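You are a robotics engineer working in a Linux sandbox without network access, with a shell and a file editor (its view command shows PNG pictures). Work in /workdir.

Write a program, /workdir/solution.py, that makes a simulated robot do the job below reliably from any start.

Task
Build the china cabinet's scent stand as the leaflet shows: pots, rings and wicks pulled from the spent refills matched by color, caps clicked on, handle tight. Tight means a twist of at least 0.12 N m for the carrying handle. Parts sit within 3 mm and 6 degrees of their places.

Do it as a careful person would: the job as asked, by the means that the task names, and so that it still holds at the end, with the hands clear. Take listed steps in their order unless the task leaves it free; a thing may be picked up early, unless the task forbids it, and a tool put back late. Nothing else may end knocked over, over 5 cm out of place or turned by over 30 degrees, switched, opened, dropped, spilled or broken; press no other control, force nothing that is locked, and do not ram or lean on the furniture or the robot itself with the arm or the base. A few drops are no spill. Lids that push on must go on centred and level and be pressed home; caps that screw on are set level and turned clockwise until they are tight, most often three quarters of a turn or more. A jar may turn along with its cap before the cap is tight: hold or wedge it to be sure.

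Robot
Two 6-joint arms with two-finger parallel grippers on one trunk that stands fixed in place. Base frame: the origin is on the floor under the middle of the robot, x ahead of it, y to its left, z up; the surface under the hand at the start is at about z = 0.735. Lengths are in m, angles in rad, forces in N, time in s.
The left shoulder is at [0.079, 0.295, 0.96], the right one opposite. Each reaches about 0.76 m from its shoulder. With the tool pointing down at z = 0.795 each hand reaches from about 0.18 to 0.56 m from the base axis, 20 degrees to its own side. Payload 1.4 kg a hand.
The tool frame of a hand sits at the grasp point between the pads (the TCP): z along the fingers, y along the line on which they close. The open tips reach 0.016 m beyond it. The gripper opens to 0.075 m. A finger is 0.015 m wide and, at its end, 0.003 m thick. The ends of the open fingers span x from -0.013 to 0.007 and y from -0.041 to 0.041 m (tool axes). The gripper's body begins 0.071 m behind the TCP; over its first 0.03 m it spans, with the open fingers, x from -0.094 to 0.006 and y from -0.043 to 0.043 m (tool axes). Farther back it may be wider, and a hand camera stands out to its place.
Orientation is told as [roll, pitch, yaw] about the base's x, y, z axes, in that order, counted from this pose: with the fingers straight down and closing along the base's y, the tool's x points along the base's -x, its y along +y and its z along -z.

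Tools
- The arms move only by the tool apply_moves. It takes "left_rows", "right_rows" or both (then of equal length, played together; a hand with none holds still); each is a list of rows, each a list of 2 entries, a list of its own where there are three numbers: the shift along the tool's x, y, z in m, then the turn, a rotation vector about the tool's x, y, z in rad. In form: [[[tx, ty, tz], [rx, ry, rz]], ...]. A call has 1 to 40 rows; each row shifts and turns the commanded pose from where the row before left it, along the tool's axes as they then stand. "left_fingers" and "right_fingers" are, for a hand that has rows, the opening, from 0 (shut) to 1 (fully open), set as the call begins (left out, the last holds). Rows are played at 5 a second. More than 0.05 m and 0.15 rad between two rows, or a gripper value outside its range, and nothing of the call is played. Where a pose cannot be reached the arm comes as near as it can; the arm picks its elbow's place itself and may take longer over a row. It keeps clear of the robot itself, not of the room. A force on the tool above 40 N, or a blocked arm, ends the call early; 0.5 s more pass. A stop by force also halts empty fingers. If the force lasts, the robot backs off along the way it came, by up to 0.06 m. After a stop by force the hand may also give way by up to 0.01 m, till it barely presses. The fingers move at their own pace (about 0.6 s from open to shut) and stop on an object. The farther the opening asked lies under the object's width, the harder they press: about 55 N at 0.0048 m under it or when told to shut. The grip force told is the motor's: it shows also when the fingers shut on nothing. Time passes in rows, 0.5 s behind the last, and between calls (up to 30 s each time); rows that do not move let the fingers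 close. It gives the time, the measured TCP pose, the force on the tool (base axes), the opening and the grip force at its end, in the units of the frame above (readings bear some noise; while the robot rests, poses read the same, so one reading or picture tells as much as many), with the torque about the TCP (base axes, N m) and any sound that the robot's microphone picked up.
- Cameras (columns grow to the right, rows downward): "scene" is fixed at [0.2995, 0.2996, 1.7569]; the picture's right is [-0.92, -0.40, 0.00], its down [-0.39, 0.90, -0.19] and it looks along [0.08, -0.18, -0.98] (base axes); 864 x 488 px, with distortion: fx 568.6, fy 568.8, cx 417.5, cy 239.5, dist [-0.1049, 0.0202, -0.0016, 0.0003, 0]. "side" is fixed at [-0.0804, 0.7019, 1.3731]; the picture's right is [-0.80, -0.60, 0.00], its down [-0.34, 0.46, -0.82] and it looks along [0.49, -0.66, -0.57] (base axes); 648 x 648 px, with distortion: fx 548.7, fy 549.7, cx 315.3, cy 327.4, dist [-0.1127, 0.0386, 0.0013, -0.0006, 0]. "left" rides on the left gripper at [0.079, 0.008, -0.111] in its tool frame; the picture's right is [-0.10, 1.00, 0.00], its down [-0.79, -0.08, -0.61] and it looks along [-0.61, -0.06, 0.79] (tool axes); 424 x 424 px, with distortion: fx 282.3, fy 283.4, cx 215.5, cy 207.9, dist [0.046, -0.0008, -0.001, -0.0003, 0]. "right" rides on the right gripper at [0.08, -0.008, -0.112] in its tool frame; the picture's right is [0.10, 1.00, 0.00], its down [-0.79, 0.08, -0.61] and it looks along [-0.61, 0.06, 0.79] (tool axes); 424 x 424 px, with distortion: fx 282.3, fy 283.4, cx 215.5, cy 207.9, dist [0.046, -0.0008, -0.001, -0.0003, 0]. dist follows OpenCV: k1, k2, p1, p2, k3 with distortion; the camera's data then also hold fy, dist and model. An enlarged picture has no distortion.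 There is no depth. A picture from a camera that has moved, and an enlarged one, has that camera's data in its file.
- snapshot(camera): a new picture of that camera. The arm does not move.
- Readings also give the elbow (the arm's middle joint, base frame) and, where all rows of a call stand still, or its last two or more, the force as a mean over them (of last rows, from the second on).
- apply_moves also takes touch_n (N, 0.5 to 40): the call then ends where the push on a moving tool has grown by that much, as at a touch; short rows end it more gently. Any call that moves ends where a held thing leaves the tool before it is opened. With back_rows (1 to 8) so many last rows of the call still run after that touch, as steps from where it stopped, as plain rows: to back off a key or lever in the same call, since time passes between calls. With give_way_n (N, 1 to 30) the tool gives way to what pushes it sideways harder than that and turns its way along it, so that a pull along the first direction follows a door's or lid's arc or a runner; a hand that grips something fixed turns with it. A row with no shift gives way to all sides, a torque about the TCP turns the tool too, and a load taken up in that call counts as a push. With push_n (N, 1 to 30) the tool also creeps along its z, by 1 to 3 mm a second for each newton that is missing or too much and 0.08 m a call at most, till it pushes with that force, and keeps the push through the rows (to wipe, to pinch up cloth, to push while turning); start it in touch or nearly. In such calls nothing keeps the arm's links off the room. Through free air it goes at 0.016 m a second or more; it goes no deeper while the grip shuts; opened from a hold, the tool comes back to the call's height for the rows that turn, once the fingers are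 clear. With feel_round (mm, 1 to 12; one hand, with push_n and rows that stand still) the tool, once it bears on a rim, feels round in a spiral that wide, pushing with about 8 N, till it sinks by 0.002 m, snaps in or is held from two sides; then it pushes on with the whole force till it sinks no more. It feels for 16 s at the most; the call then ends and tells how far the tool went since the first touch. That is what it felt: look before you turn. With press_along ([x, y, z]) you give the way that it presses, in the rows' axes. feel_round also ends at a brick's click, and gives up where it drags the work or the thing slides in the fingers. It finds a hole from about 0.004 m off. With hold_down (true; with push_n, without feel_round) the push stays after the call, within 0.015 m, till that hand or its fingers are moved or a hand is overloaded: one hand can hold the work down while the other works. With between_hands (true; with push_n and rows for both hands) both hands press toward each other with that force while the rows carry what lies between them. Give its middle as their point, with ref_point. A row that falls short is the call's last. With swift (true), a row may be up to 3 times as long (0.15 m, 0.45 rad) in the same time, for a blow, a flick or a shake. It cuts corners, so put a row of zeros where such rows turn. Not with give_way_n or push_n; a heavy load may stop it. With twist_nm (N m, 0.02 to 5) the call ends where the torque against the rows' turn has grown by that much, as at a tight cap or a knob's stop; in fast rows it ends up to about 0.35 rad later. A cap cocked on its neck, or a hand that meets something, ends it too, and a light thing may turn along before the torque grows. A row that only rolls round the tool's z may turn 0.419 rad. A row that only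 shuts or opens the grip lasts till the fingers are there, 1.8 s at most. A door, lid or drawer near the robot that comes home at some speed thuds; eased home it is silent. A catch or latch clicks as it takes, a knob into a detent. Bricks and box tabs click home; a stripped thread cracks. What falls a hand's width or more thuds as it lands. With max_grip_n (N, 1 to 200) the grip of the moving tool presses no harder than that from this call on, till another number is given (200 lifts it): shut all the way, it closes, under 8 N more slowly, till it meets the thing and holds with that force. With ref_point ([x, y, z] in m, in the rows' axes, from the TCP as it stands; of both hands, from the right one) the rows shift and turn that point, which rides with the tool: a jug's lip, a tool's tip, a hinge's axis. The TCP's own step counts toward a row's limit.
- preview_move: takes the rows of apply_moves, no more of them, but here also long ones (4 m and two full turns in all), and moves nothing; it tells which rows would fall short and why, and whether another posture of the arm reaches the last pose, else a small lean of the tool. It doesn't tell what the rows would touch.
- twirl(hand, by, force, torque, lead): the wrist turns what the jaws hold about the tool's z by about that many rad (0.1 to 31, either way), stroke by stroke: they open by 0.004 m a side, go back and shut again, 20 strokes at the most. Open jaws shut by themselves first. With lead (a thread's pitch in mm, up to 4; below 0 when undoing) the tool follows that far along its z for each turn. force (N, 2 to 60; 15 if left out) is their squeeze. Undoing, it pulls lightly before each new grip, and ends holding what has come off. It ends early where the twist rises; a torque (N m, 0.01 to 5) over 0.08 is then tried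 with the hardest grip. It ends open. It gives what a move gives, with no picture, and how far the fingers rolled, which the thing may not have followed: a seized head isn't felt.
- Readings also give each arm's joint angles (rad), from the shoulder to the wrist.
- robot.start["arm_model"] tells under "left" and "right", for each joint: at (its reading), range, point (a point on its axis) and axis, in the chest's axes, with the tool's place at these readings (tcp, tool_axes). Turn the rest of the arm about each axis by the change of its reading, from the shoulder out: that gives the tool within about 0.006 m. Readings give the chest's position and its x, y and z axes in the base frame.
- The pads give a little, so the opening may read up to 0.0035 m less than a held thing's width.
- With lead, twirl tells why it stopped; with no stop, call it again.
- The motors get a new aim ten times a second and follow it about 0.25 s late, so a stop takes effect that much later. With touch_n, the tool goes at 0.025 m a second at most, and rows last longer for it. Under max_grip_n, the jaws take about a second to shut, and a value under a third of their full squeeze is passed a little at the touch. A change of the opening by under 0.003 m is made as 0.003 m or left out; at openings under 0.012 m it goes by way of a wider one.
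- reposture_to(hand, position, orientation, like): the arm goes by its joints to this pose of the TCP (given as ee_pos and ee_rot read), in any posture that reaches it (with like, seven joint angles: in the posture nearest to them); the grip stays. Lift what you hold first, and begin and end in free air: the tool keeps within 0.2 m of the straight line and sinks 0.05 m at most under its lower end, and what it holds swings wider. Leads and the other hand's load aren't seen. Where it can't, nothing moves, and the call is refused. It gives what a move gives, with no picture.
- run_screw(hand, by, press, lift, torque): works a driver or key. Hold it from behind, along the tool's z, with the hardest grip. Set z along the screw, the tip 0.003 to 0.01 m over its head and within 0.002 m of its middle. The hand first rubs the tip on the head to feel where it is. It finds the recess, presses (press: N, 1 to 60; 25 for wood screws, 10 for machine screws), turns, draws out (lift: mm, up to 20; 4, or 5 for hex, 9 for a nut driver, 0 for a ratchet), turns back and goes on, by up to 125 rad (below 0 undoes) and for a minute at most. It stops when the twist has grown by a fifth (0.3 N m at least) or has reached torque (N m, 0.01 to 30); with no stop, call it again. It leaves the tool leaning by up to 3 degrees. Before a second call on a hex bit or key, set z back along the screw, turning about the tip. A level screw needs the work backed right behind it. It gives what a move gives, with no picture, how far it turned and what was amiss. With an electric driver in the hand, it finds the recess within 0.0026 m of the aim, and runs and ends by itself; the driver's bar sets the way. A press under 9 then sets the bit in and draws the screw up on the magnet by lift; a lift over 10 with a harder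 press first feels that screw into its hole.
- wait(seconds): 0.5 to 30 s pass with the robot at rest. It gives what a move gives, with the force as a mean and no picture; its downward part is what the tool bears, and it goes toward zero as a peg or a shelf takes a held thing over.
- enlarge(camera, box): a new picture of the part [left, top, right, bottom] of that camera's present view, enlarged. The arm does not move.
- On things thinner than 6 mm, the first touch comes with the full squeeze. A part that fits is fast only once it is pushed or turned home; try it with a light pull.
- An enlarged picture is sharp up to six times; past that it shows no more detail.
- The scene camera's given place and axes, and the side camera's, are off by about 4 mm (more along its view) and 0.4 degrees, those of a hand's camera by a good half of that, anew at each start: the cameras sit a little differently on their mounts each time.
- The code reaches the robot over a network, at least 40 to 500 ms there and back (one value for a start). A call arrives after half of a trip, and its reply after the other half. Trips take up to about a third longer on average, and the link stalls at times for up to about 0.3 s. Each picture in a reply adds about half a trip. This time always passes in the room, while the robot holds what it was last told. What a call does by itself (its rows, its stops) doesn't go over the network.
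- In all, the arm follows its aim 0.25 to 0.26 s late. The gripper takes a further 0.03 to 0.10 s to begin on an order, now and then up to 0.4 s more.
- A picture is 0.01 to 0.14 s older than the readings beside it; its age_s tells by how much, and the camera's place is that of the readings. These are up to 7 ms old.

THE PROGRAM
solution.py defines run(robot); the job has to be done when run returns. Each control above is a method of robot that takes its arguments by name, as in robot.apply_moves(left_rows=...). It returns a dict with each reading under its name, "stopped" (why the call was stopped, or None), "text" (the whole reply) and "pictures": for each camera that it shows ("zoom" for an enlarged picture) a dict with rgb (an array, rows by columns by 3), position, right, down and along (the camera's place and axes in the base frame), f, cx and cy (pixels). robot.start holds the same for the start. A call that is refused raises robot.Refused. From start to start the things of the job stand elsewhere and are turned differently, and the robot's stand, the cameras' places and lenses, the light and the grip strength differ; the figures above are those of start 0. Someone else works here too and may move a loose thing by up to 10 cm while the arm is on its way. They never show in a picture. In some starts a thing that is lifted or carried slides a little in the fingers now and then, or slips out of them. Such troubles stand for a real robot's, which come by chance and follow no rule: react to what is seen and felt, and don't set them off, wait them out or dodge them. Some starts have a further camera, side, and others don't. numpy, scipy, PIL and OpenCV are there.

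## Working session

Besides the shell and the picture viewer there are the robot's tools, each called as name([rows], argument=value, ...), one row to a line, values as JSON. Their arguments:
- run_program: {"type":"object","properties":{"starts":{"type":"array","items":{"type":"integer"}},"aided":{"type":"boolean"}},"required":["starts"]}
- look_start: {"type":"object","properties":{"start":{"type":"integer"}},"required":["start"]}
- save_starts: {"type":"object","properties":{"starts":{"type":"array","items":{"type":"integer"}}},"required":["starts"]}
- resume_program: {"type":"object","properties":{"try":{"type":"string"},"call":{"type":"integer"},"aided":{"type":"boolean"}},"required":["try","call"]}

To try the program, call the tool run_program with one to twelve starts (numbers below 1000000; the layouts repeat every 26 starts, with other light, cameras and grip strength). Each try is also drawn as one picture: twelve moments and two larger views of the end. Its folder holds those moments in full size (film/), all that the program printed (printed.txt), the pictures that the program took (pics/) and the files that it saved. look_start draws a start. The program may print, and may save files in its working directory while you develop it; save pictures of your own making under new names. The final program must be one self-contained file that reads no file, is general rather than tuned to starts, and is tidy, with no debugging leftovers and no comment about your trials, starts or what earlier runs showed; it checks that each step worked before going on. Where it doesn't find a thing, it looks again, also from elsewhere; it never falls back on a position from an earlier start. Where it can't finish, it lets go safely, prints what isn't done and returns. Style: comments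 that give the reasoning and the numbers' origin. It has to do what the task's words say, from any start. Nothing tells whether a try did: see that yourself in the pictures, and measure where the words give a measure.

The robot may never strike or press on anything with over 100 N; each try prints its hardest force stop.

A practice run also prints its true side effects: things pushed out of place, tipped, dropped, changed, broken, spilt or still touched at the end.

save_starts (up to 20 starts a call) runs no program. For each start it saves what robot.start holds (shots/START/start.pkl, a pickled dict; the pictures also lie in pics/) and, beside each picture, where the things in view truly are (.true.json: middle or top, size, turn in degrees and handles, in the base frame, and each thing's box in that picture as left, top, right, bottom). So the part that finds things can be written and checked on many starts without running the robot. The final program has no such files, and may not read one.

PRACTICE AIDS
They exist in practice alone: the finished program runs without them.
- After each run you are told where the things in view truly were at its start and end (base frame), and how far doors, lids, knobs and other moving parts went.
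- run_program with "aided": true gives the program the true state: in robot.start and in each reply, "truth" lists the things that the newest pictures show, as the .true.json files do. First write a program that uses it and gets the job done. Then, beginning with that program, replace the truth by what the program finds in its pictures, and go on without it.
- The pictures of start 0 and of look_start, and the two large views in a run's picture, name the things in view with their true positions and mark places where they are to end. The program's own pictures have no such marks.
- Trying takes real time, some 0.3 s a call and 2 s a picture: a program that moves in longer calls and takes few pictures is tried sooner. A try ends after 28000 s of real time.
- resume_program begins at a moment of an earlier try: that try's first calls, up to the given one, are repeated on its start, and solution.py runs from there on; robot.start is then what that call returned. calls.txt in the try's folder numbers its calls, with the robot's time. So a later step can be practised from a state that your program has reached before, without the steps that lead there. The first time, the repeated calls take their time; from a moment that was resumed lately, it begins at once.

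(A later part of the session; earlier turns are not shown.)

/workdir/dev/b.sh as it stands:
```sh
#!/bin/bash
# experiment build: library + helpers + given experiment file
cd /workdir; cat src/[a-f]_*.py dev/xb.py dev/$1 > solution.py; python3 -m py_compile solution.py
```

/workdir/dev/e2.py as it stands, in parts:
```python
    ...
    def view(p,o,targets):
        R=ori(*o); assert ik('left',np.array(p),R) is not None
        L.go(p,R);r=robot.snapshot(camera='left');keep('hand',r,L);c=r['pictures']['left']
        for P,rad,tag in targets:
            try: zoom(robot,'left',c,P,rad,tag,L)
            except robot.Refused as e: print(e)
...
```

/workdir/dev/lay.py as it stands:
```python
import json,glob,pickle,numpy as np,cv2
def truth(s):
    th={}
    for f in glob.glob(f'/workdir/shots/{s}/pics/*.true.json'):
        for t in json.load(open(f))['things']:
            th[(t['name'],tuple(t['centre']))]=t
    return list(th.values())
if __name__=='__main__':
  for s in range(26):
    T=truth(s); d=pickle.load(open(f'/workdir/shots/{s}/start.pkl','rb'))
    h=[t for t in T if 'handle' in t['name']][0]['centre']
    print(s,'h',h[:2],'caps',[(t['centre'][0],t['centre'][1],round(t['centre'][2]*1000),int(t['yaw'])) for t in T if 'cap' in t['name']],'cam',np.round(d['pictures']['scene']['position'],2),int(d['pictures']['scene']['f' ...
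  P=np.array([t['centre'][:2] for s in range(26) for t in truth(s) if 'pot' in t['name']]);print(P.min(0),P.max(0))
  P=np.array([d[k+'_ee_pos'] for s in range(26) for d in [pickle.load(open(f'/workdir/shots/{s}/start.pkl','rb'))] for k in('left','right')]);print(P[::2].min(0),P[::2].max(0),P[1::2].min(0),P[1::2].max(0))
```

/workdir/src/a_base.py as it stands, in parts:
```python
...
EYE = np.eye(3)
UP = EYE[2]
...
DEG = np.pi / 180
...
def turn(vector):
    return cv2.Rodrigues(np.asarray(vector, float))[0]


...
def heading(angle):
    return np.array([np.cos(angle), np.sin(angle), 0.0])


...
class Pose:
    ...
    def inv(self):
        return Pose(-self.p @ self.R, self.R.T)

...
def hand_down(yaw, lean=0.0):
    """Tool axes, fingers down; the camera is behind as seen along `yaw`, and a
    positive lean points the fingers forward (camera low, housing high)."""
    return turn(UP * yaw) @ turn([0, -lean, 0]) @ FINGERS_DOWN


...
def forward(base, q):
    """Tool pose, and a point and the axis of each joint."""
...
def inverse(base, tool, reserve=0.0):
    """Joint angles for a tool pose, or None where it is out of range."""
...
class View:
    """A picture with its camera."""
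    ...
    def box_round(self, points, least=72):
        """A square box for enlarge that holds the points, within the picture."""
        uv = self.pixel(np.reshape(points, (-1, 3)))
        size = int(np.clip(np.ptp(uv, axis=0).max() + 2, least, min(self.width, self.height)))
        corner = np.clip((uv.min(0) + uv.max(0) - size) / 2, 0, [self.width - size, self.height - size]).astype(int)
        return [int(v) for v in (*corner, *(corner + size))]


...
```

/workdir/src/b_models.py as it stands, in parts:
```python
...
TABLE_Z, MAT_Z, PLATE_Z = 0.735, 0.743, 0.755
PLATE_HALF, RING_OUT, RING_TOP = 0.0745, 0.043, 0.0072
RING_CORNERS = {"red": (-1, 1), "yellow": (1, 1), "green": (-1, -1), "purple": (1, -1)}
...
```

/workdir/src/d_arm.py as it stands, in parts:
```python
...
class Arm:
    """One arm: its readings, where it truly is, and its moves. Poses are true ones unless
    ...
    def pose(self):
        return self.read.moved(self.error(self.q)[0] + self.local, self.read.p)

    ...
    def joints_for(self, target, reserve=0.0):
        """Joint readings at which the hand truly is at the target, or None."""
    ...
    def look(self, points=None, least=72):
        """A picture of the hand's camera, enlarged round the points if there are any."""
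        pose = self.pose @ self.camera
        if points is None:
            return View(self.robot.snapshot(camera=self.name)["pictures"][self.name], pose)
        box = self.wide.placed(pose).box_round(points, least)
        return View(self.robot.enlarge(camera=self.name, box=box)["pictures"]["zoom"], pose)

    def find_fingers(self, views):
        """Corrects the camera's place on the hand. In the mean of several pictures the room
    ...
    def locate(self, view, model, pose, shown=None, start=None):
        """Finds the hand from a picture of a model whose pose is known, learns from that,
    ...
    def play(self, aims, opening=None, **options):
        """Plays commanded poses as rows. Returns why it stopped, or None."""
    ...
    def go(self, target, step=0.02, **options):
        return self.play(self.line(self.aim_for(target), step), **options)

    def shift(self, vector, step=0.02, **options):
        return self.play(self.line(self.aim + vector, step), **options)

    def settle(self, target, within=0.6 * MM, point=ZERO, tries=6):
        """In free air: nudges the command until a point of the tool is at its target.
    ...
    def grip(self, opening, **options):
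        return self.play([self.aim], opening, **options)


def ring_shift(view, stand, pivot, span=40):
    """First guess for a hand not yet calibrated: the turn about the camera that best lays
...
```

View /workdir/start0/pics/000_side.png

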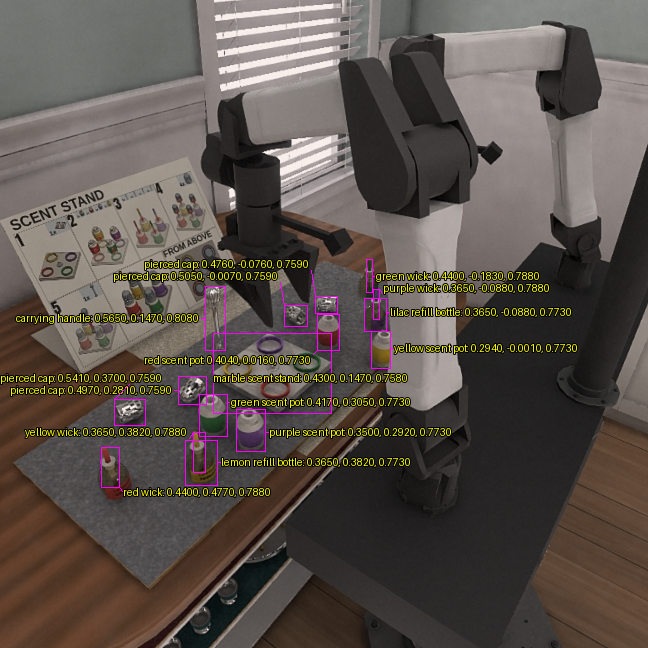

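View /workdir/start0/pics/000_scene.png

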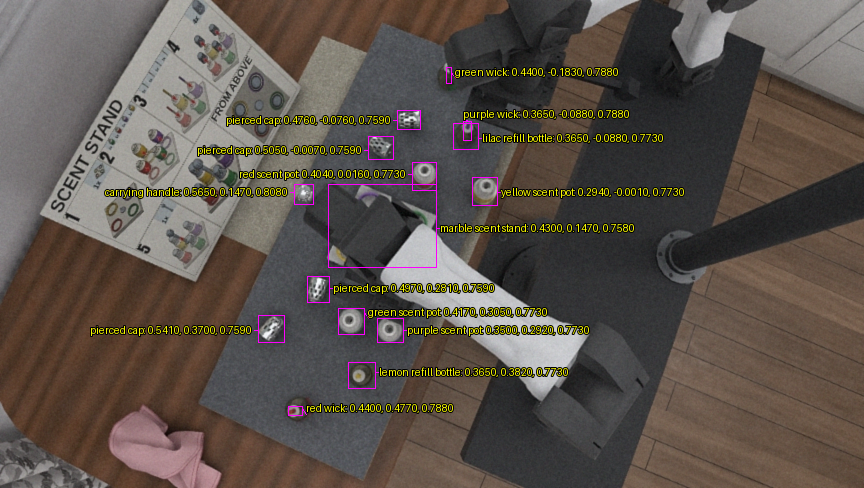

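```bash
cd /workdir && python3 dev/lay.py; cat dev/mont.py; ls pics runs/008_start5 runs/008_start5/pics runs/003_start5/pics| head -150; cat runs/008_start5/printed.txt
```

```text
0 h [0.565, 0.147] caps [(0.497, 0.281, 759, 100), (0.505, -0.007, 759, -8), (0.541, 0.37, 759, -106), (0.476, -0.076, 759, 26)] cam [0.3  0.3  1.76] 568 True
1 h [0.565, 0.097] caps [(0.524, 0.226, 759, 46), (0.573, 0.023, 759, -27), (0.496, 0.289, 759, 0), (0.574, -0.09, 759, 27)] cam [0.48 0.08 1.83] 372 True
2 h [0.565, -0.053] caps [(0.47, 0.136, 759, -96), (0.635, -0.127, 751, 95), (0.576, 0.176, 759, -105), (0.596, -0.265, 759, 174)] cam [0.63 0.02 1.83] 537 True
3 h [0.565, 0.047] caps [(0.578, 0.201, 759, -76), (0.54, -0.054, 759, 157), (0.489, 0.239, 759, -86), (0.579, -0.19, 759, 61)] cam [0.62 0.14 1.72] 447 True
4 h [0.565, -0.003] caps [(0.545, 0.127, 764, 0), (0.561, -0.058, 759, -113), (0.645, 0.126, 751, -42), (0.524, -0.216, 759, -69)] cam [ 0.61 -0.06  1.72] 556 True
5 h [0.565, 0.047] caps [(0.497, 0.189, 759, 103), (0.606, -0.034, 759, 100), (0.58, 0.276, 759, 156), (0.552, -0.176, 759, -153)] cam [0.33 0.21 1.78] 561 True
6 h [0.565, 0.097] caps [(0.545, 0.227, 764, 0), (0.563, -0.051, 759, 91), (0.588, 0.303, 759, 159), (0.56, -0.184, 759, -1)] cam [0.21 0.05 1.8 ] 371 True
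7 h [0.565, 0.147] caps [(0.605, 0.332, 759, 93), (0.553, 0.099, 759, 170), (0.516, 0.349, 759, 180), (0.651, -0.002, 751, 61)] cam [0.7  0.17 1.72] 509 True
8 h [0.565, 0.047] caps [(0.597, 0.194, 759, -6), (0.492, -0.067, 759, 7), (0.6, 0.292, 759, -30), (0.565, -0.213, 759, -39)] cam [0.24 0.09 1.83] 482 True
9 h [0.615, 0.047] caps [(0.718, 0.242, 751, 35), (0.727, -0.058, 751, -149), (0.634, 0.291, 759, 170), (0.642, -0.149, 759, -154)] cam [0.31 0.12 1.83] 562 True
10 h [0.565, 0.147] caps [(0.571, 0.286, 759, -166), (0.655, 0.069, 751, 18), (0.643, 0.362, 751, 7), (0.505, -0.069, 759, -54)] cam [0.66 0.49 2.05] 595 True
11 h [0.565, 0.097] caps [(0.606, 0.265, 759, 45), (0.607, -0.052, 759, 38), (0.601, 0.35, 759, 99), (0.588, -0.11, 759, 159)] cam [0.14 0.24 1.8 ] 617 True
12 h [0.515, -0.003] caps [(0.538, 0.138, 759, -2), (0.593, -0.079, 751, 12), (0.465, 0.162, 759, -99), (0.515, -0.239, 759, 138)] cam [-0.    0.09  1.8 ] 617 True
13 h [0.665, 0.047] caps [(0.645, 0.177, 764, 0), (0.608, -0.085, 759, -8), (0.598, 0.268, 759, -177), (0.62, -0.226, 759, 164)] cam [0.36 0.23 1.88] 617 True
14 h [0.565, 0.097] caps [(0.602, 0.213, 759, -96), (0.573, -0.011, 759, -146), (0.522, 0.335, 759, -148), (0.604, -0.093, 759, 116)] cam [0.69 0.1  2.09] 617 True
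15 h [0.615, 0.047] caps [(0.626, 0.199, 759, 63), (0.637, -0.081, 759, 19), (0.641, 0.258, 759, 97), (0.559, -0.236, 759, -142)] cam [0.59 0.   1.87] 470 True
16 h [0.565, 0.147] caps [(0.586, 0.3, 759, -91), (0.59, 0.084, 759, -152), (0.514, 0.363, 759, -175), (0.496, -0.073, 759, 125)] cam [0.62 0.22 2.17] 596 True
17 h [0.565, 0.097] caps [(0.491, 0.28, 759, -157), (0.492, -0.053, 759, -146), (0.559, 0.314, 759, 13), (0.504, -0.163, 759, -147)] cam [0.63 0.37 1.73] 462 True
18 h [0.565, -0.003] caps [(0.533, 0.142, 759, 157), (0.658, 0.007, 751, -120), (0.694, 0.155, 751, 168), (0.571, -0.213, 759, 85)] cam [ 0.65 -0.01  1.78] 465 True
19 h [0.615, 0.097] caps [(0.725, 0.188, 751, 116), (0.614, -0.068, 759, -145), (0.567, 0.283, 759, 158), (0.629, -0.171, 759, -41)] cam [0.3  0.38 1.74] 574 True
20 h [0.615, 0.047] caps [(0.589, 0.202, 759, -32), (0.638, -0.043, 759, -139), (0.608, 0.28, 759, 153), (0.641, -0.175, 759, -152)] cam [0.51 0.09 1.78] 440 True
21 h [0.565, 0.097] caps [(0.495, 0.262, 759, -8), (0.571, -0.003, 759, -12), (0.578, 0.332, 759, 163), (0.531, -0.172, 759, 135)] cam [0.23 0.26 1.78] 583 True
22 h [0.565, 0.097] caps [(0.545, 0.227, 764, 0), (0.555, -0.053, 759, -127), (0.545, 0.302, 764, 0), (0.627, -0.112, 756, -48)] cam [0.35 0.24 2.17] 617 True
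23 h [0.565, 0.097] caps [(0.606, 0.288, 759, 53), (0.554, 0.023, 759, -111), (0.604, 0.337, 759, 171), (0.46, -0.109, 759, -100)] cam [0.64 0.16 2.17] 608 True
24 h [0.615, 0.147] caps [(0.611, 0.299, 759, 119), (0.641, 0.058, 759, 56), (0.732, 0.441, 751, -131), (0.588, -0.131, 759, -137)] cam [ 0.27 -0.    1.83] 507 True
25 h [0.615, 0.047] caps [(0.549, 0.181, 759, 132), (0.603, -0.043, 759, 166), (0.633, 0.275, 759, -48), (0.565, -0.225, 759, -15)] cam [ 0.25 -0.06  1.87] 417 True
[ 0.251 -0.198] [0.561 0.323]
[0.2265 0.0997 0.9652] [0.339  0.4977 1.0279] [ 0.2501 -0.4678  0.9656] [ 0.3432 -0.0265  1.0239]
import sys,cv2,numpy as np
def mont(files,out,cols,scale=1.0,label=True):
    ims=[cv2.imread(f) if isinstance(f,str) else f for f in files]
    ims=[cv2.resize(i,None,fx=scale,fy=scale,interpolation=cv2.INTER_AREA if scale<1 else cv2.INTER_CUBIC) for i in ims]
    h=max(i.shape[0] for i in ims);w=max(i.shape[1] for i in ims)
    rows=(len(ims)+cols-1)//cols
    M=np.zeros((h*rows,w*cols,3),np.uint8)
    for k,i in enumerate(ims):
        r,c=divmod(k,cols);M[r*h:r*h+i.shape[0],c*w:c*w+i.shape[1]]=i
        if label:
            t=files[k] if isinstance(files[k],str) else str(k)
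            t=t.replace('/pics','').replace('.png','')[-26:]
            cv2.putText(M,t,(c*w+3,r*h+12),0,0.4,(0,255,255),1)
    cv2.imwrite(out,M)
if __name__=='__main__':
    mont(sys.argv[4:],sys.argv[1],int(sys.argv[2]),float(sys.argv[3]))
pics:
m1.png
m2.png
m3.png

runs/003_start5/pics:
000_left.json
000_left.png
000_right.json
000_right.png
000_scene.json
000_scene.png
000_side.json
000_side.png
001_zoom.json
001_zoom.png
002_zoom.json
002_zoom.png
003_zoom.json
003_zoom.png
004_zoom.json
004_zoom.png
005_zoom.json
005_zoom.png
006_zoom.json
006_zoom.png
007_zoom.json
007_zoom.png
008_zoom.json
008_zoom.png
009_zoom.json
009_zoom.png
010_zoom.json
010_zoom.png
011_zoom.json
011_zoom.png
012_zoom.json
012_zoom.png
014_zoom.json
014_zoom.png
015_zoom.json
015_zoom.png
016_zoom.json
016_zoom.png
017_zoom.json
017_zoom.png
018_zoom.json
018_zoom.png
019_zoom.json
019_zoom.png
020_zoom.json
020_zoom.png
021_zoom.json
021_zoom.png
022_zoom.json
022_zoom.png

runs/008_start5:
calls.txt
film
film.png
log.pkl
pics
printed.txt
solution.py

runs/008_start5/pics:
000_left.json
000_left.png
000_right.json
000_right.png
000_scene.json
000_scene.png
000_side.json
000_side.png
005_left.json
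005_left.png
007_left.json
007_left.png
010_left.json
010_left.png
013_left.json
013_left.png
016_left.json
016_left.png
018_left.json
018_left.png
021_zoom.json
021_zoom.png
030_left.json
030_left.png
033_left.json
033_left.png
035_side.json
035_side.png
036_zoom.json
036_zoom.png
040_left.json
040_left.png
048_side.json
048_side.png
056_side.json
056_side.png
060_side.json
060_side.png
061_zoom.json
061_zoom.png
066_zoom.json
066_zoom.png
072_zoom.json
072_zoom.png
074_side.json
074_side.png
076_side.json
076_side.png
078_side.json
078_side.png
079_side.json
079_side.png
081_side.json
081_side.png
082_side.json
082_side.png
085_side.json
085_side.png
086_side.json
086_side.png
088_side.json
088_side.png
089_side.json
089_side.png
090_zoom.json
090_zoom.png
cal True [-0.0713  0.0616 -0.0727] [ 0.0053 -0.0203 -0.0029]
cal True [-0.1117 -0.5526 -0.2235] [-0.0501 -0.0162 -0.1116]
cal True [-0.311  -0.2338  0.2138] [-0.0392  0.0348 -0.0461]
True
cal True [0.175  0.4235 0.1248] [-0.0043 -0.0263  0.0256]
cal True [ 0.2827  0.0109 -0.3416] [-0.0143  0.0026  0.0586]
cal True [ 0.0549  0.1757 -0.3521] [0.0099 0.0521 0.0587]
[ 0.2752 -0.6025  0.1226 -2.5112 -0.7903  1.1371] [-8.2298 -3.7622 -0.7439]
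at t 55.9 p [0.4336 0.1696 0.7839] lag [ 0.1 -0.2  1.7] F [ 1.2 -0.4  1.2] T [ 0.01  0.04 -0.04] w 0.075 0.1 | 
grip t 59.1 p [0.4334 0.1707 0.7846] lag [ 0.3 -1.3  1. ] F [-1.2  0.4 -0.1] T [ 0.03  0.02 -0.01] w 0.0413 21.0 | 
lift t 61.2 p [0.4316 0.1704 0.861 ] lag [ 2.5 -1.1  4. ] F [-5.3  1.3 -1.8] T [ 0.   -0.03 -0.04] w 0.0413 21.3 | 
[([0.432, 0.17, 0.85], 0, 146.0)]
loc True [ 0.1525  0.9658 -0.0856  1.0282 -1.0861  1.3878]
over t 73.0 p [0.3861 0.005  0.8069] lag [ 1.3 -2.7  5.8] F [-2.4  1.6 -0.2] T [-0.04 -0.01 -0.01] w 0.0413 20.4 | 
[([0.385, 0.004, 0.795], 0, 129.0)]
down t 74.5 p [0.3857 0.0044 0.8056] lag [ 1.7 -2.1  3.1] F [-4.1  3.7 -0.5] T [ 0.01 -0.02  0.01] w 0.0413 20.9 | 
down t 75.5 p [0.3879 0.0042 0.8045] lag [-0.5 -1.8  0.3] F [ 1.1 -2.7 -1.1] T [-0.02  0.03  0.02] w 0.0413 20.9 | 
down t 76.5 p [0.3872 0.0033 0.8021] lag [ 0.2 -0.9 -1.3] F [-1.   0.3 -0.7] T [ 0.02  0.03 -0.05] w 0.0413 20.6 | 
down t 77.5 p [0.3873 0.0033 0.801 ] lag [ 0.1 -0.9 -4.2] F [ 1.3 -0.2  1.6] T [0.01 0.   0.02] w 0.0413 21.0 | 
down t 78.5 p [0.387  0.0028 0.8008] lag [ 0.4 -0.5 -8. ] F [-0.1  0.2  3.2] T [-0.02  0.02  0.01] w 0.0413 20.8 | 
down t 79.5 p [0.3868 0.0025 0.8004] lag [  0.6  -0.1 -11.6] F [-1.1  1.9  5.4] T [ 0.04  0.09 -0.02] w 0.0413 20.6 | 
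[([0.387, 0.003, 0.79], 0, 129.0)]
open t 81.7 p [0.3872 0.004  0.8017] lag [  0.2  -1.6 -12.9] F [-2.2  2.  -0.2] T [-0.01 -0.02  0.05] w 0.0552 0.1 | 
[([0.386, 0.004, 0.789], 0, 129.0)] [0.387 0.004 0.755]
at t 95.0 p [0.4403 0.377  0.8244] lag [-1.5 -1.  -2.7] F [ 0.  -0.2  0.2] T [ 0.02 -0.01  0.01] w 0.0295 0.1 | 
grip t 98.2 p [0.4394 0.3766 0.8212] lag [-0.6 -0.6  0.5] F [-0.5  0.1  0.1] T [-0.02 -0.02 -0.01] w 0.0058 22.5 | 
pull t 99.7 p [0.4382 0.3765 0.8221] lag [ 0.6 -0.5  4.6] F [-0.2  0.  -0.7] T [ 0.01 -0.02  0.02] w 0.0058 22.6 | 
[([0.44, 0.374, 0.789], 1, -88.0)] [([0.44, 0.374, 0.775], 1, -88.0)]
pull t 101.7 p [0.4383 0.3768 0.8263] lag [ 0.6 -0.8  5.3] F [-0.4  0.1 -1. ] T [ 0.   -0.03 -0.04] w 0.0058 22.6 | 
[([0.439, 0.374, 0.793], 1, -88.0)] [([0.439, 0.374, 0.778], 1, -88.0)]
pull t 103.7 p [0.4379 0.3764 0.8326] lag [ 1.  -0.4  4. ] F [-0.7 -0.2 -0.5] T [-0.01 -0.05 -0.02] w 0.0058 22.5 | 
[([0.439, 0.374, 0.8], 1, -88.0)] [([0.439, 0.374, 0.785], 1, -88.0)]
pull t 105.6 p [0.439  0.3765 0.8374] lag [-0.  -0.5  4.2] F [-0.2 -0.3 -1.5] T [ 0.01  0.   -0.01] w 0.0058 22.7 | 
[([0.44, 0.374, 0.804], 1, -88.0)] [([0.44, 0.374, 0.79], 1, -88.0)]
pull t 107.5 p [0.4391 0.3758 0.8426] lag [-0.1  0.2  3.9] F [-5.8  0.  -1. ] T [ 0.02 -0.05 -0.05] w 0.0058 22.9 | 
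[([0.44, 0.374, 0.81], 1, -88.0)] [([0.44, 0.374, 0.795], 1, -88.0)]
```

```bash
cd /workdir && python3 dev/mont.py pics/m1.png 4 0.5 runs/003_start5/pics/0{01,02,03,04,05,06,07,08,09,10,11,12,14,15,16,17,18,19,20,21}_zoom.png; python3 -c "
import json
d=json.load(open('shots/5/pics/000_side.true.json'))
for t in d['things'][:30]: print({k:v for k,v in t.items() if k!='box'})
print([k for k in d])
"
```

```text
{'name': 'yellow scent pot', 'centre': [0.368, -0.119, 0.773], 'size': [0.043, 0.043, 0.061], 'yaw': 162.0, 'tilt': 0, 'foot_top_z': [0.743, 0.804]}
{'name': 'yellow wick', 'centre': [0.365, 0.282, 0.788], 'size': [0.007, 0.007, 0.08], 'yaw': -99.0, 'tilt': 0, 'foot_top_z': [0.748, 0.828]}
{'name': 'purple scent pot', 'centre': [0.337, 0.189, 0.773], 'size': [0.043, 0.043, 0.061], 'yaw': 101.0, 'tilt': 0, 'foot_top_z': [0.743, 0.804]}
{'name': 'purple wick', 'centre': [0.365, -0.188, 0.788], 'size': [0.007, 0.007, 0.08], 'yaw': -93.0, 'tilt': 0, 'foot_top_z': [0.748, 0.828]}
{'name': 'red scent pot', 'centre': [0.473, -0.069, 0.773], 'size': [0.043, 0.043, 0.061], 'yaw': -84.0, 'tilt': 0, 'foot_top_z': [0.743, 0.804]}
{'name': 'red wick', 'centre': [0.44, 0.377, 0.788], 'size': [0.007, 0.007, 0.08], 'yaw': -87.0, 'tilt': 0, 'foot_top_z': [0.748, 0.828]}
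{'name': 'green scent pot', 'centre': [0.434, 0.17, 0.773], 'size': [0.043, 0.043, 0.061], 'yaw': 146.0, 'tilt': 0, 'foot_top_z': [0.743, 0.804]}
{'name': 'green wick', 'centre': [0.44, -0.283, 0.788], 'size': [0.007, 0.007, 0.08], 'yaw': -81.0, 'tilt': 0, 'foot_top_z': [0.748, 0.828]}
{'name': 'pierced cap', 'centre': [0.497, 0.189, 0.759], 'size': [0.033, 0.033, 0.042], 'yaw': 103.0, 'tilt': 90, 'foot_top_z': [0.743, 0.776]}
{'name': 'pierced cap', 'centre': [0.606, -0.034, 0.759], 'size': [0.033, 0.033, 0.042], 'yaw': 100.0, 'tilt': 90, 'foot_top_z': [0.743, 0.776]}
{'name': 'pierced cap', 'centre': [0.58, 0.276, 0.759], 'size': [0.033, 0.033, 0.042], 'yaw': 156.0, 'tilt': 90, 'foot_top_z': [0.743, 0.776]}
{'name': 'pierced cap', 'centre': [0.552, -0.176, 0.759], 'size': [0.033, 0.033, 0.042], 'yaw': -153.0, 'tilt': 90, 'foot_top_z': [0.743, 0.776]}
{'name': 'carrying handle', 'centre': [0.565, 0.047, 0.808], 'size': [0.029, 0.029, 0.13], 'yaw': 0.0, 'tilt': 0, 'foot_top_z': [0.743, 0.873]}
{'name': 'lilac refill bottle', 'centre': [0.365, -0.188, 0.773], 'size': [0.042, 0.041, 0.061], 'yaw': -93.0, 'tilt': 0, 'foot_top_z': [0.743, 0.804]}
{'name': 'cherry refill bottle', 'centre': [0.44, 0.377, 0.773], 'size': [0.042, 0.041, 0.061], 'yaw': -87.0, 'tilt': 0, 'foot_top_z': [0.743, 0.804]}
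{'name': 'lemon refill bottle', 'centre': [0.365, 0.282, 0.773], 'size': [0.042, 0.041, 0.061], 'yaw': -99.0, 'tilt': 0, 'foot_top_z': [0.743, 0.804]}
['time_s', 'things']
```

View /workdir/pics/m1.png

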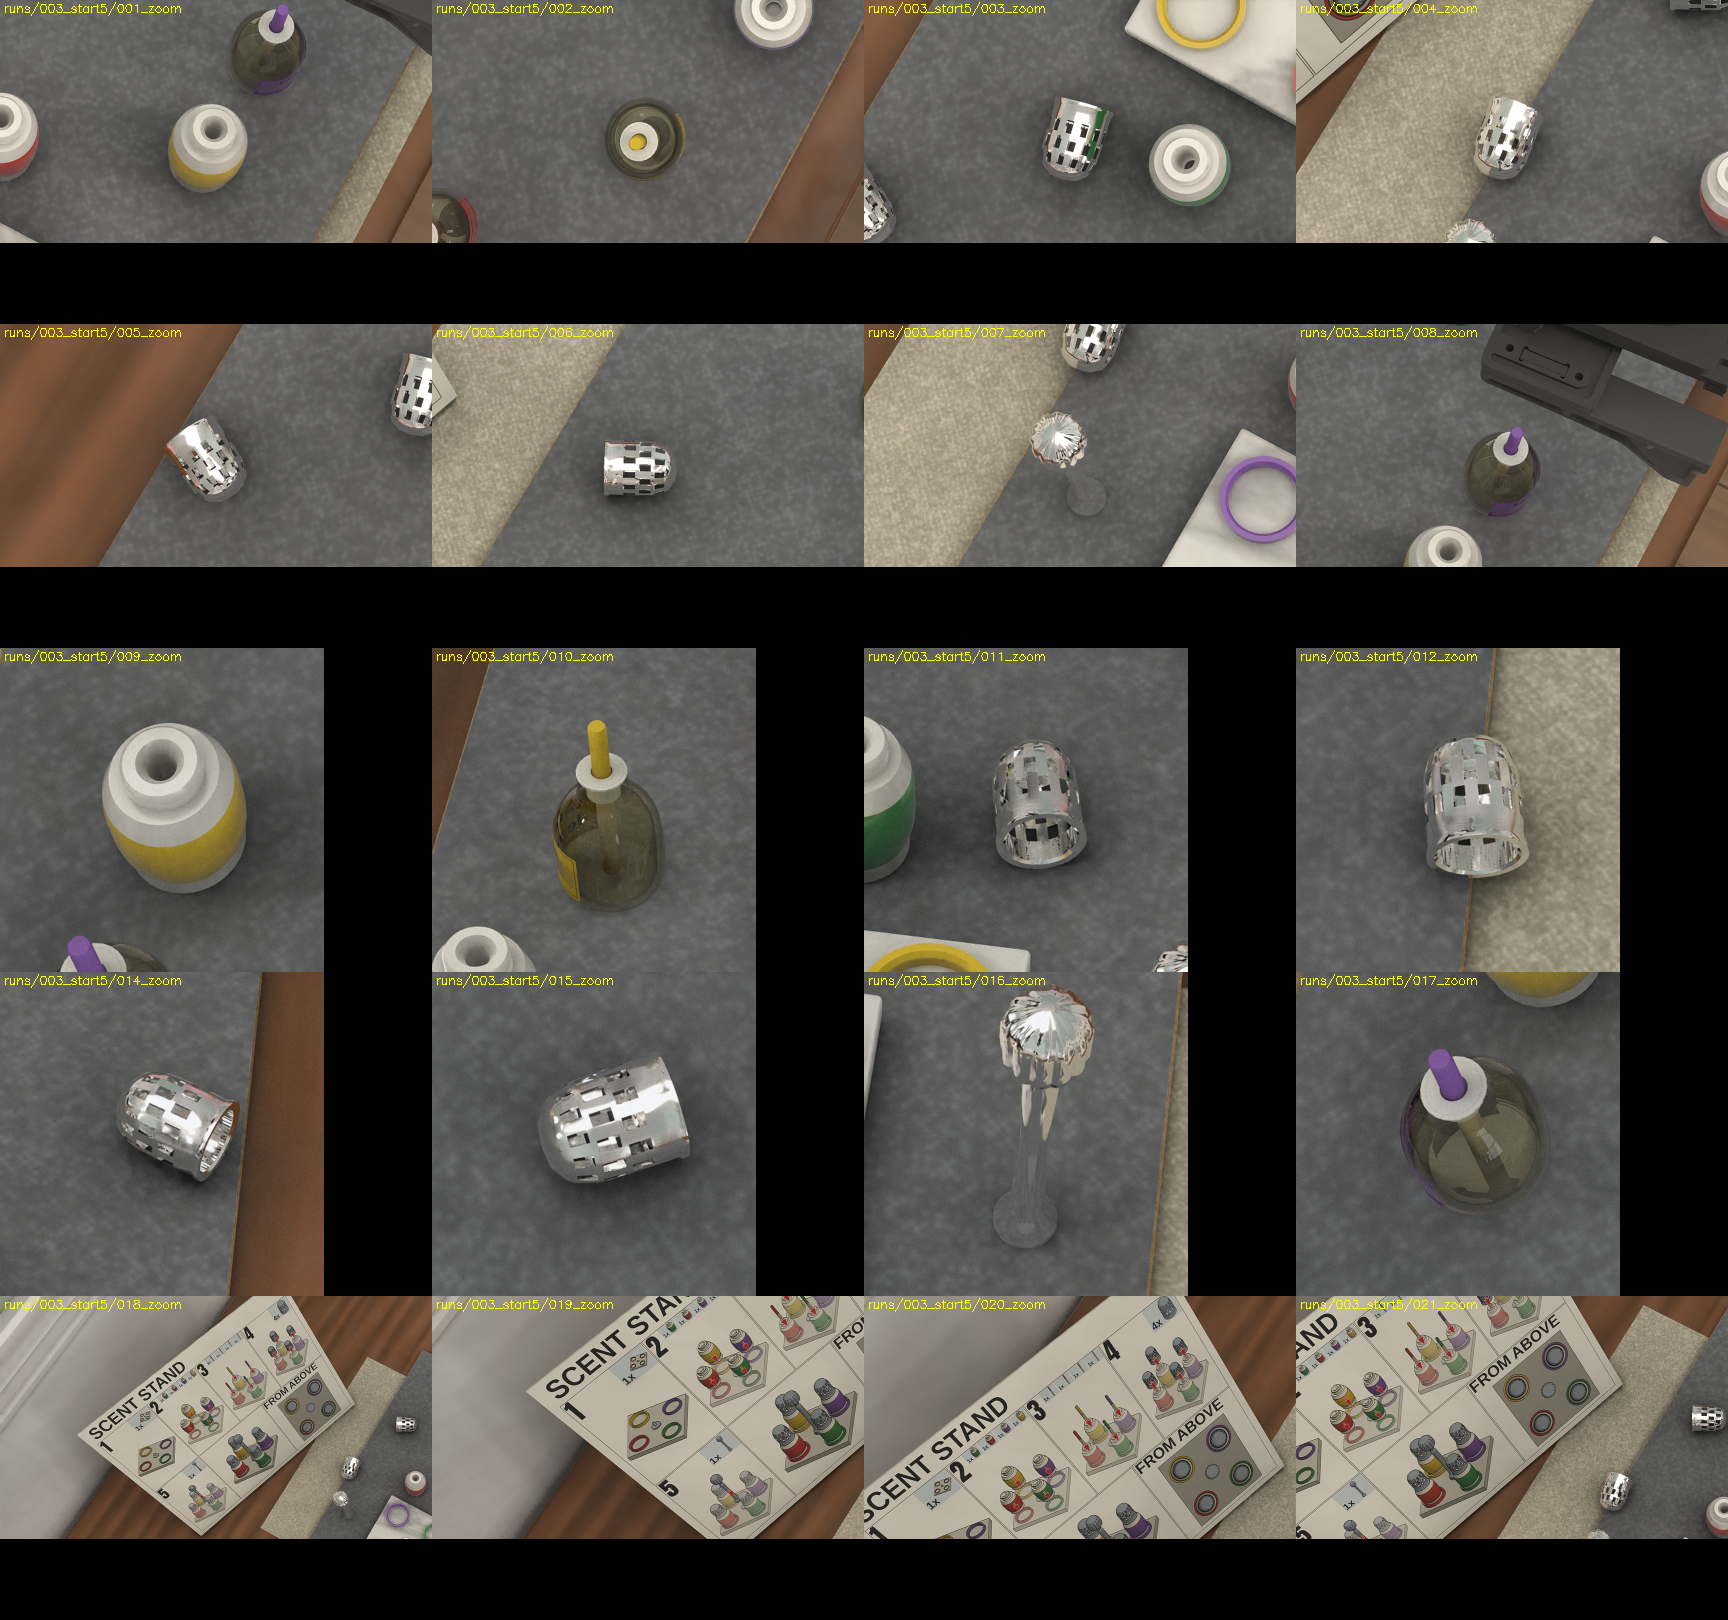

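```bash
cd /workdir && head -20 runs/008_start5/calls.txt | cut -c1-150; tail -3 runs/008_start5/calls.txt | cut -c1-150
cat > dev/xb.py <<'EOF'

import pickle,time
np.set_printoptions(precision=4,suppress=True,linewidth=200)
LOG=[]
class Proxy:
    def __init__(s,robot): s.r=robot;s.n=0;s.start=robot.start;s.Refused=robot.Refused
    def __getattr__(s,k):
        if k.startswith('__') or k=='r': raise AttributeError(k)
        f=getattr(s.r,k)
        def g(**kw):
            s.n+=1
            return f(**kw)
        return g
    def __getstate__(s): return dict(n=s.n,start=s.start)
def ckpt(name,state,robot):
    robot.wait(seconds=0.5)
    pickle.dump((robot,state),open(f'ck_{name}.pkl','wb'));print('CKPT',name,'call',robot.n)
def restore(path,robot):
    px,state=pickle.load(open(path,'rb'));px.r=robot.r;px.Refused=robot.Refused;return px,state
def keep(tag,view,**k):
    if view is None: return None
    LOG.append(dict(tag=tag,rgb=view.rgb,p=view.pose.p,R=view.pose.R,f=view.f,c=view.centre,dist=view.dist,**k));return view
def save(): pickle.dump(LOG,open('log.pkl','wb'))
def find(r,name): return [t for t in r['truth'] if name in t['name']]
def tr(robot,*names,cam='side'):
    r=robot.snapshot(camera=cam);return [(t['name'][:12],t['centre'],t['tilt'],t['yaw']) for name in names for t in find(r,name)]
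def st(a,tag,why=None):
    extra=[l for l in a.reply['text'].split('\n') if not l.startswith(('left_','right_','chest','t:','left joints','right joints'))]
    print(tag,'t',a.reply['t'],'p',a.pose.p,'lag',np.round((a.aim.p-a.read.p)*1e3,1),'F',np.round(a.force,1),'T',a.torque,'w',a.width,a.reply[a.name+'_gripper_force'],'|',' ; '.join(extra)[:400])
def jgo(a,target,step=0.1,**k):
    q0=inverse(a.base,a.aim,-0.3);q1=a.joints_for(target);assert q1 is not None,'unreachable'
    a.local=np.zeros(6)
    n=int(np.ceil(np.abs(q1-q0).sum()/step))+1
    return a.play([forward(a.base,q0+(q1-q0)*(1-np.cos(np.pi*i/n))/2)[0] for i in range(1,n+1)],**k)
def outw(a,P): return np.arctan2(*(np.array(P)-a.base)[[1,0]])
def calib(a,stand):
    views=[];todo=[]
    out=outw(a,stand.p)
    for yaw,lean,back in((0,.15,.06),(.9,0,.09),(1.5,.1,.1),(0,.55,.12),(-.9,0,.09),(-1.5,.1,.1)):
        R=turn(heading(out+np.pi/2)*-lean)@hand_down(out+yaw)
        T=Pose(stand.p-heading(out)*back+UP*0.17,R)
        while a.joints_for(T) is None: T=T+-0.02*heading(out)
        jgo(a,T);v=a.look();views.append(v)
        if len(views)==1: a.find_fingers(views)
        w=a.locate(v,stand_edges,stand,start=lambda v,p:ring_shift(v,stand,p))
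        if w is None: print('cal failed')
        if len(views)==3: a.find_fingers(views)
    print(a.errors[:6]/DEG,a.errors[10:13]*1e3)
def park(a): jgo(a,Pose([0.2,0.45*a.side,1.0],hand_down(0)))
def setup(robot):
    s=robot.start;hd=np.array(find(s,'handle')[0]['centre']);stand=Pose([hd[0]-0.135,hd[1],PLATE_Z])
    L,R=Arm(robot,'left'),Arm(robot,'right');return L,R,stand
def fixed_zoom(robot,cam,P,rad,tag):
    v=View(robot.start['pictures'][cam]);P=np.array(P);r=robot.enlarge(camera=cam,box=v.box_round(P+rad*np.vstack([EYE,-EYE]),60));return keep(tag,View(r['pictures']['zoom']),truth=r.get('truth'))
def ball(P,r): return np.array(P)+r*np.vstack([EYE,-EYE])
def run(robot):
    try: main(Proxy(robot))
    finally: save()
EOF
cat > dev/e6.py <<'EOF'
def pot(robot,a,stand,colour,lean,push):
    s=robot.start
    P=np.array(find(s,colour+' scent')[0]['centre']);P[2]=MAT_Z
    Rg=hand_down(outw(a,P),lean)
    g=Pose(P+UP*0.036,Rg);jgo(a,g+UP*0.1,opening=0.075);a.go(g+-0.05*g.z);keep('pot',a.look(ball(P+UP*.03,0.04)),P=P)
    a.go(g);a.settle(g)
    a.grip(0,max_grip_n=30);st(a,'grip');held=a.pose.inv()@Pose(P)
    a.shift(UP*0.1);keep('potheld',a.look(ball(a.pose(held([0,0,.03])),0.04)),tool=(a.pose.p,a.pose.R))
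    ring=stand(np.r_[RING_CORNERS[colour],0]*RING_OUT)
    T=Pose(ring,turn(UP*(outw(a,ring)-outw(a,P))))@held.inv()
    jgo(a,T+UP*0.1);a.go(T+UP*0.03)
    v=a.locate(a.look(),stand_edges,stand);print('loc',v is not None,a.local*1e3);keep('ring',v)
    a.go(T+UP*0.011);a.settle(T+UP*0.011);st(a,'over');print(tr(robot,colour+' scent'),ring)
    if push:
        a.play([a.aim]*12,push_n=push,press_along=(a.read.R.T@-UP).tolist(),feel_round=3);st(a,'push')
        print(tr(robot,colour+' scent'))
        a.play([a.aim+UP*0.001]);st(a,'after')
    else:
        for i in range(8):
            a.shift(-UP*0.008);st(a,'down')
            if i%2: print(tr(robot,colour+' scent'))
        a.shift(UP*0.05);st(a,'up')
    a.grip(0.055);st(a,'open');a.shift(-0.05*g.z+UP*0.02);print(tr(robot,colour+' scent'),ring)
    keep('placed',a.look(ball(ring+UP*.03,0.045)),P=ring);a.shift(UP*0.06)
def main(robot):
    L,R,stand=setup(robot);s=robot.start
    park(L);calib(R,stand);park(R);calib(L,stand)
    ckpt('cal',(L,R,stand),robot)
    pot(robot,L,stand,'purple',0.55,0)
    pot(robot,L,stand,'green',0.35,20)
EOF
dev/b.sh e6.py
```

```text
1 6.9 s apply_moves
2 13.3 s apply_moves
3 13.6 s snapshot
4 17.2 s apply_moves
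5 17.5 s snapshot
6 21.6 s apply_moves
7 21.9 s snapshot
8 28.8 s apply_moves
9 29.1 s snapshot
10 36.1 s apply_moves
11 36.4 s snapshot
12 40.4 s apply_moves
13 40.7 s snapshot
14 47.7 s apply_moves
15 48.0 s enlarge
16 49.8 s apply_moves
17 50.8 s apply_moves
18 51.8 s apply_moves
19 52.8 s apply_moves
20 53.8 s apply_moves
72 107.9 s snapshot
73 108.3 s snapshot
74 108.8 s enlarge
```

run_program(starts=[5], aided=true)

```text
start 5: the program crashed; ended at 85 s after 28 calls; force stops 0; side effects: none; picture: runs/009_start5/film.png
truly, at the start (base frame, m): yellow scent pot middle [0.368, -0.119, 0.773], turned 162.0 degrees; yellow wick middle [0.365, 0.282, 0.788], turned -99.0 degrees; purple scent pot middle [0.337, 0.189, 0.773], turned 101.0 degrees; purple wick middle [0.365, -0.188, 0.788], turned -93.0 degrees; red scent pot middle [0.473, -0.069, 0.773], turned -84.0 degrees; red wick middle [0.44, 0.377, 0.788], turned -87.0 degrees; green scent pot middle [0.434, 0.17, 0.773], turned 146.0 degrees; green wick middle [0.44, -0.283, 0.788], turned -81.0 degrees; pierced cap middle [0.497, 0.189, 0.759], turned 103.0 degrees; pierced cap middle [0.606, -0.034, 0.759], turned 100.0 degrees; pierced cap middle [0.58, 0.276, 0.759], turned 156.0 degrees; pierced cap middle [0.552, -0.176, 0.759], turned -153.0 degrees; carrying handle middle [0.565, 0.047, 0.808], turned 0.0 degrees; lilac refill bottle middle [0.365, -0.188, 0.773], turned -93.0 degrees; cherry refill bottle middle [0.44, 0.377, 0.773], turned -87.0 degrees; lemon refill bottle middle [0.365, 0.282, 0.773], turned -99.0 degrees
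truly, at the end (base frame, m): yellow scent pot middle [0.368, -0.119, 0.773], turned 162.0 degrees; yellow wick middle [0.365, 0.282, 0.788], turned -99.0 degrees; purple scent pot middle [0.337, 0.189, 0.773], turned 101.0 degrees; purple wick middle [0.365, -0.188, 0.788], turned -93.0 degrees; red scent pot middle [0.473, -0.069, 0.773], turned -84.0 degrees; red wick middle [0.44, 0.377, 0.788], turned -87.0 degrees; green scent pot middle [0.434, 0.17, 0.773], turned 146.0 degrees; green wick middle [0.44, -0.283, 0.788], turned -81.0 degrees; pierced cap middle [0.497, 0.189, 0.759], turned 103.0 degrees; pierced cap middle [0.606, -0.034, 0.759], turned 100.0 degrees; pierced cap middle [0.58, 0.276, 0.759], turned 156.0 degrees; pierced cap middle [0.552, -0.176, 0.759], turned -153.0 degrees; carrying handle middle [0.565, 0.047, 0.808], turned 0.0 degrees; marble scent stand middle [0.43, 0.047, 0.758], turned -90.0 degrees; grey baize board middle [0.45, 0.047, 0.745], turned -90.0 degrees; lemon refill bottle middle [0.365, 0.282, 0.773], turned -99.0 degrees
[-0.0707 -0.1357  0.0115  0.1362 -0.5677 -4.0678] [ 4.2224 -0.4601 -1.7607]
[ 0.3708 -0.6173  0.1521 -2.4028 -0.7504  1.1838] [-8.1219 -4.4169 -0.6238]
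Traceback (most recent call last):
  File "solution.py", line 574, in run
    try: main(Proxy(robot))
         ~~~~^^^^^^^^^^^^^^
  File "solution.py", line 603, in main
    ckpt('cal',(L,R,stand),robot)
    ~~~~^^^^^^^^^^^^^^^^^^^^^^^^^
  File "solution.py", line 534, in ckpt
    pickle.dump((robot,state),open(f'ck_{name}.pkl','wb'));print('CKPT',name,'call',robot.n)
    ~~~~~~~~~~~^^^^^^^^^^^^^^^^^^^^^^^^^^^^^^^^^^^^^^^^^^^
_pickle.PicklingError: Can't pickle <class '<run_path>.Proxy'>: import of module '<run_path>' failed
```

```bash
cd /workdir && python3 - <<'EOF'
s=open('dev/xb.py').read()
s=s.replace("def run(robot):\n","def run(robot):\n    import sys,types,os\n    m=types.ModuleType(Proxy.__module__);m.__dict__.update(globals());sys.modules[Proxy.__module__]=m\n    print('sees workdir',os.path.exists('/workdir/runs'))\n")
open('dev/xb.py','w').write(s)
EOF
dev/b.sh e6.py
```

```text
(no output)
```

run_program(starts=[5], aided=true)

```text
start 5: the program ran to its end; ended at 181 s after 89 calls; force stops 0; side effects: none; picture: runs/010_start5/film.png
truly, at the start (base frame, m): yellow scent pot middle [0.368, -0.119, 0.773], turned 162.0 degrees; yellow wick middle [0.365, 0.282, 0.788], turned -99.0 degrees; purple scent pot middle [0.337, 0.189, 0.773], turned 101.0 degrees; purple wick middle [0.365, -0.188, 0.788], turned -93.0 degrees; red scent pot middle [0.473, -0.069, 0.773], turned -84.0 degrees; red wick middle [0.44, 0.377, 0.788], turned -87.0 degrees; green scent pot middle [0.434, 0.17, 0.773], turned 146.0 degrees; green wick middle [0.44, -0.283, 0.788], turned -81.0 degrees; pierced cap middle [0.497, 0.189, 0.759], turned 103.0 degrees; pierced cap middle [0.606, -0.034, 0.759], turned 100.0 degrees; pierced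 cap middle [0.58, 0.276, 0.759], turned 156.0 degrees; pierced cap middle [0.552, -0.176, 0.759], turned -153.0 degrees; carrying handle middle [0.565, 0.047, 0.808], turned 0.0 degrees; lilac refill bottle middle [0.365, -0.188, 0.773], turned -93.0 degrees; cherry refill bottle middle [0.44, 0.377, 0.773], turned -87.0 degrees; lemon refill bottle middle [0.365, 0.282, 0.773], turned -99.0 degrees
truly, at the end (base frame, m): yellow scent pot middle [0.368, -0.119, 0.773], turned 162.0 degrees; yellow wick middle [0.365, 0.282, 0.788], turned -99.0 degrees; purple scent pot middle [0.472, 0.004, 0.789], turned 91.0 degrees; purple wick middle [0.365, -0.188, 0.788], turned -93.0 degrees; red scent pot middle [0.473, -0.069, 0.773], turned -84.0 degrees; red wick middle [0.44, 0.377, 0.788], turned -87.0 degrees; green scent pot middle [0.387, 0.003, 0.789], turned 123.0 degrees; green wick middle [0.44, -0.283, 0.788], turned -81.0 degrees; pierced cap middle [0.492, 0.188, 0.759], turned -168.0 degrees; pierced cap middle [0.601, -0.035, 0.759], turned -172.0 degrees; pierced cap middle [0.58, 0.275, 0.759], turned -121.0 degrees; pierced cap middle [0.553, -0.177, 0.759], turned -70.0 degrees; carrying handle middle [0.565, 0.047, 0.808], turned 0.0 degrees; marble scent stand middle [0.43, 0.047, 0.758], turned -90.0 degrees; grey baize board middle [0.45, 0.047, 0.745], turned -90.0 degrees; lilac refill bottle middle [0.365, -0.188, 0.773], turned -93.0 degrees
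012] lag [ 2.  -1.6  1.1] F [ 1.6 -1.4  0.3] T [0.02 0.03 0.  ] w 0.0423 26.1 | 
[('purple scent', [0.473, 0.005, 0.797], 0, 87.0)] [0.473 0.004 0.755]
down t 114.6 p [0.4738 0.0039 0.7941] lag [ 2.  -1.5  0.3] F [ 2.2 -1.4 -1.1] T [0.04 0.03 0.01] w 0.0423 26.1 | 
down t 115.6 p [0.4746 0.0034 0.7931] lag [ 1.2 -0.9 -6.7] F [-1.   1.   2.5] T [0.   0.05 0.04] w 0.0423 26.8 | 
[('purple scent', [0.474, 0.004, 0.79], 0, 87.0)]
down t 117.1 p [0.4753 0.0039 0.7929] lag [  0.5  -1.4 -14.5] F [0.3 0.3 6.9] T [0.05 0.16 0.01] w 0.0423 26.4 | 
down t 118.1 p [0.4746 0.003  0.7925] lag [  1.2  -0.5 -22.1] F [-2.3  3.1 10.1] T [ 0.03  0.12 -0.03] w 0.0423 26.2 | 
[('purple scent', [0.474, 0.004, 0.79], 0, 87.0)]
down t 119.6 p [0.4747 0.0028 0.7916] lag [  1.1  -0.3 -29.2] F [-8.5  7.2 14.1] T [-0.02  0.05 -0.01] w 0.0423 26.2 | 
down t 120.6 p [0.476  0.0019 0.7903] lag [ -0.2   0.6 -35.8] F [-8.5  6.5 14.7] T [0.05 0.03 0.01] w 0.0422 26.4 | 
[('purple scent', [0.474, 0.004, 0.79], 0, 88.0)]
down t 122.2 p [ 0.482  -0.0016  0.7815] lag [ -6.3   4.2 -34.8] F [-7.7  6.4 14.3] T [0.09 0.08 0.09] w 0.0408 25.1 | 
down t 123.2 p [ 0.4865 -0.0041  0.7764] lag [-10.9   6.8 -37.5] F [-4.   2.7 12.3] T [0.13 0.03 0.07] w 0.0393 25.1 | 
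[('purple scent', [0.474, 0.003, 0.789], 0, 92.0)]
up t 125.1 p [ 0.4847 -0.0026  0.7827] lag [-9.   5.3  6. ] F [ 1.6 -1.6 -2.6] T [-0.02 -0.08  0.01] w 0.039 31.2 | 
open t 126.3 p [0.4781 0.002  0.7802] lag [-2.3  0.5  8.3] F [ 1.2 -1.  -1.2] T [-0.05 -0.04  0.03] w 0.0551 0.0 | 
[('purple scent', [0.472, 0.004, 0.789], 0, 91.0)] [0.473 0.004 0.755]
grip t 140.8 p [0.4328 0.1696 0.778 ] lag [ 0.8 -0.8  2.7] F [ 0.7 -0.1 -0.4] T [ 0.01 -0.05 -0.01] w 0.0411 26.9 | 
loc True [-0.4876  0.0011 -0.6344  1.1732  0.2039 -1.4166]
over t 155.4 p [0.385  0.0051 0.8004] lag [ 2.7 -2.1  6. ] F [-0.1 -2.1 -1.4] T [ 0.02 -0.04 -0.01] w 0.0411 26.9 | 
[('green scent ', [0.385, 0.006, 0.796], 1, 123.0)] [0.387 0.004 0.755]
push t 174.3 p [0.3851 0.0025 0.7925] lag [ 2.3  0.8 15.3] F [-1.   0.7  8.5] T [ 0.2   0.04 -0.03] w 0.041 26.1 | the left tool went since the first touch: [0.0003, -0.0009, -0.0004]
[('green scent ', [0.387, 0.003, 0.79], 0, 122.0)]
after t 175.8 p [0.3857 0.0032 0.7926] lag [ 1.7  0.1 16.2] F [0.  0.7 7.2] T [ 0.15  0.01 -0.03] w 0.041 26.2 | 
open t 177.0 p [0.3695 0.0172 0.773 ] lag [ 18.1 -14.2  35.6] F [-0.3  0.   3.9] T [ 0.06 -0.12  0.01] w 0.055 0.1 | 
[('green scent ', [0.387, 0.003, 0.789], 0, 123.0)] [0.387 0.004 0.755]
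```

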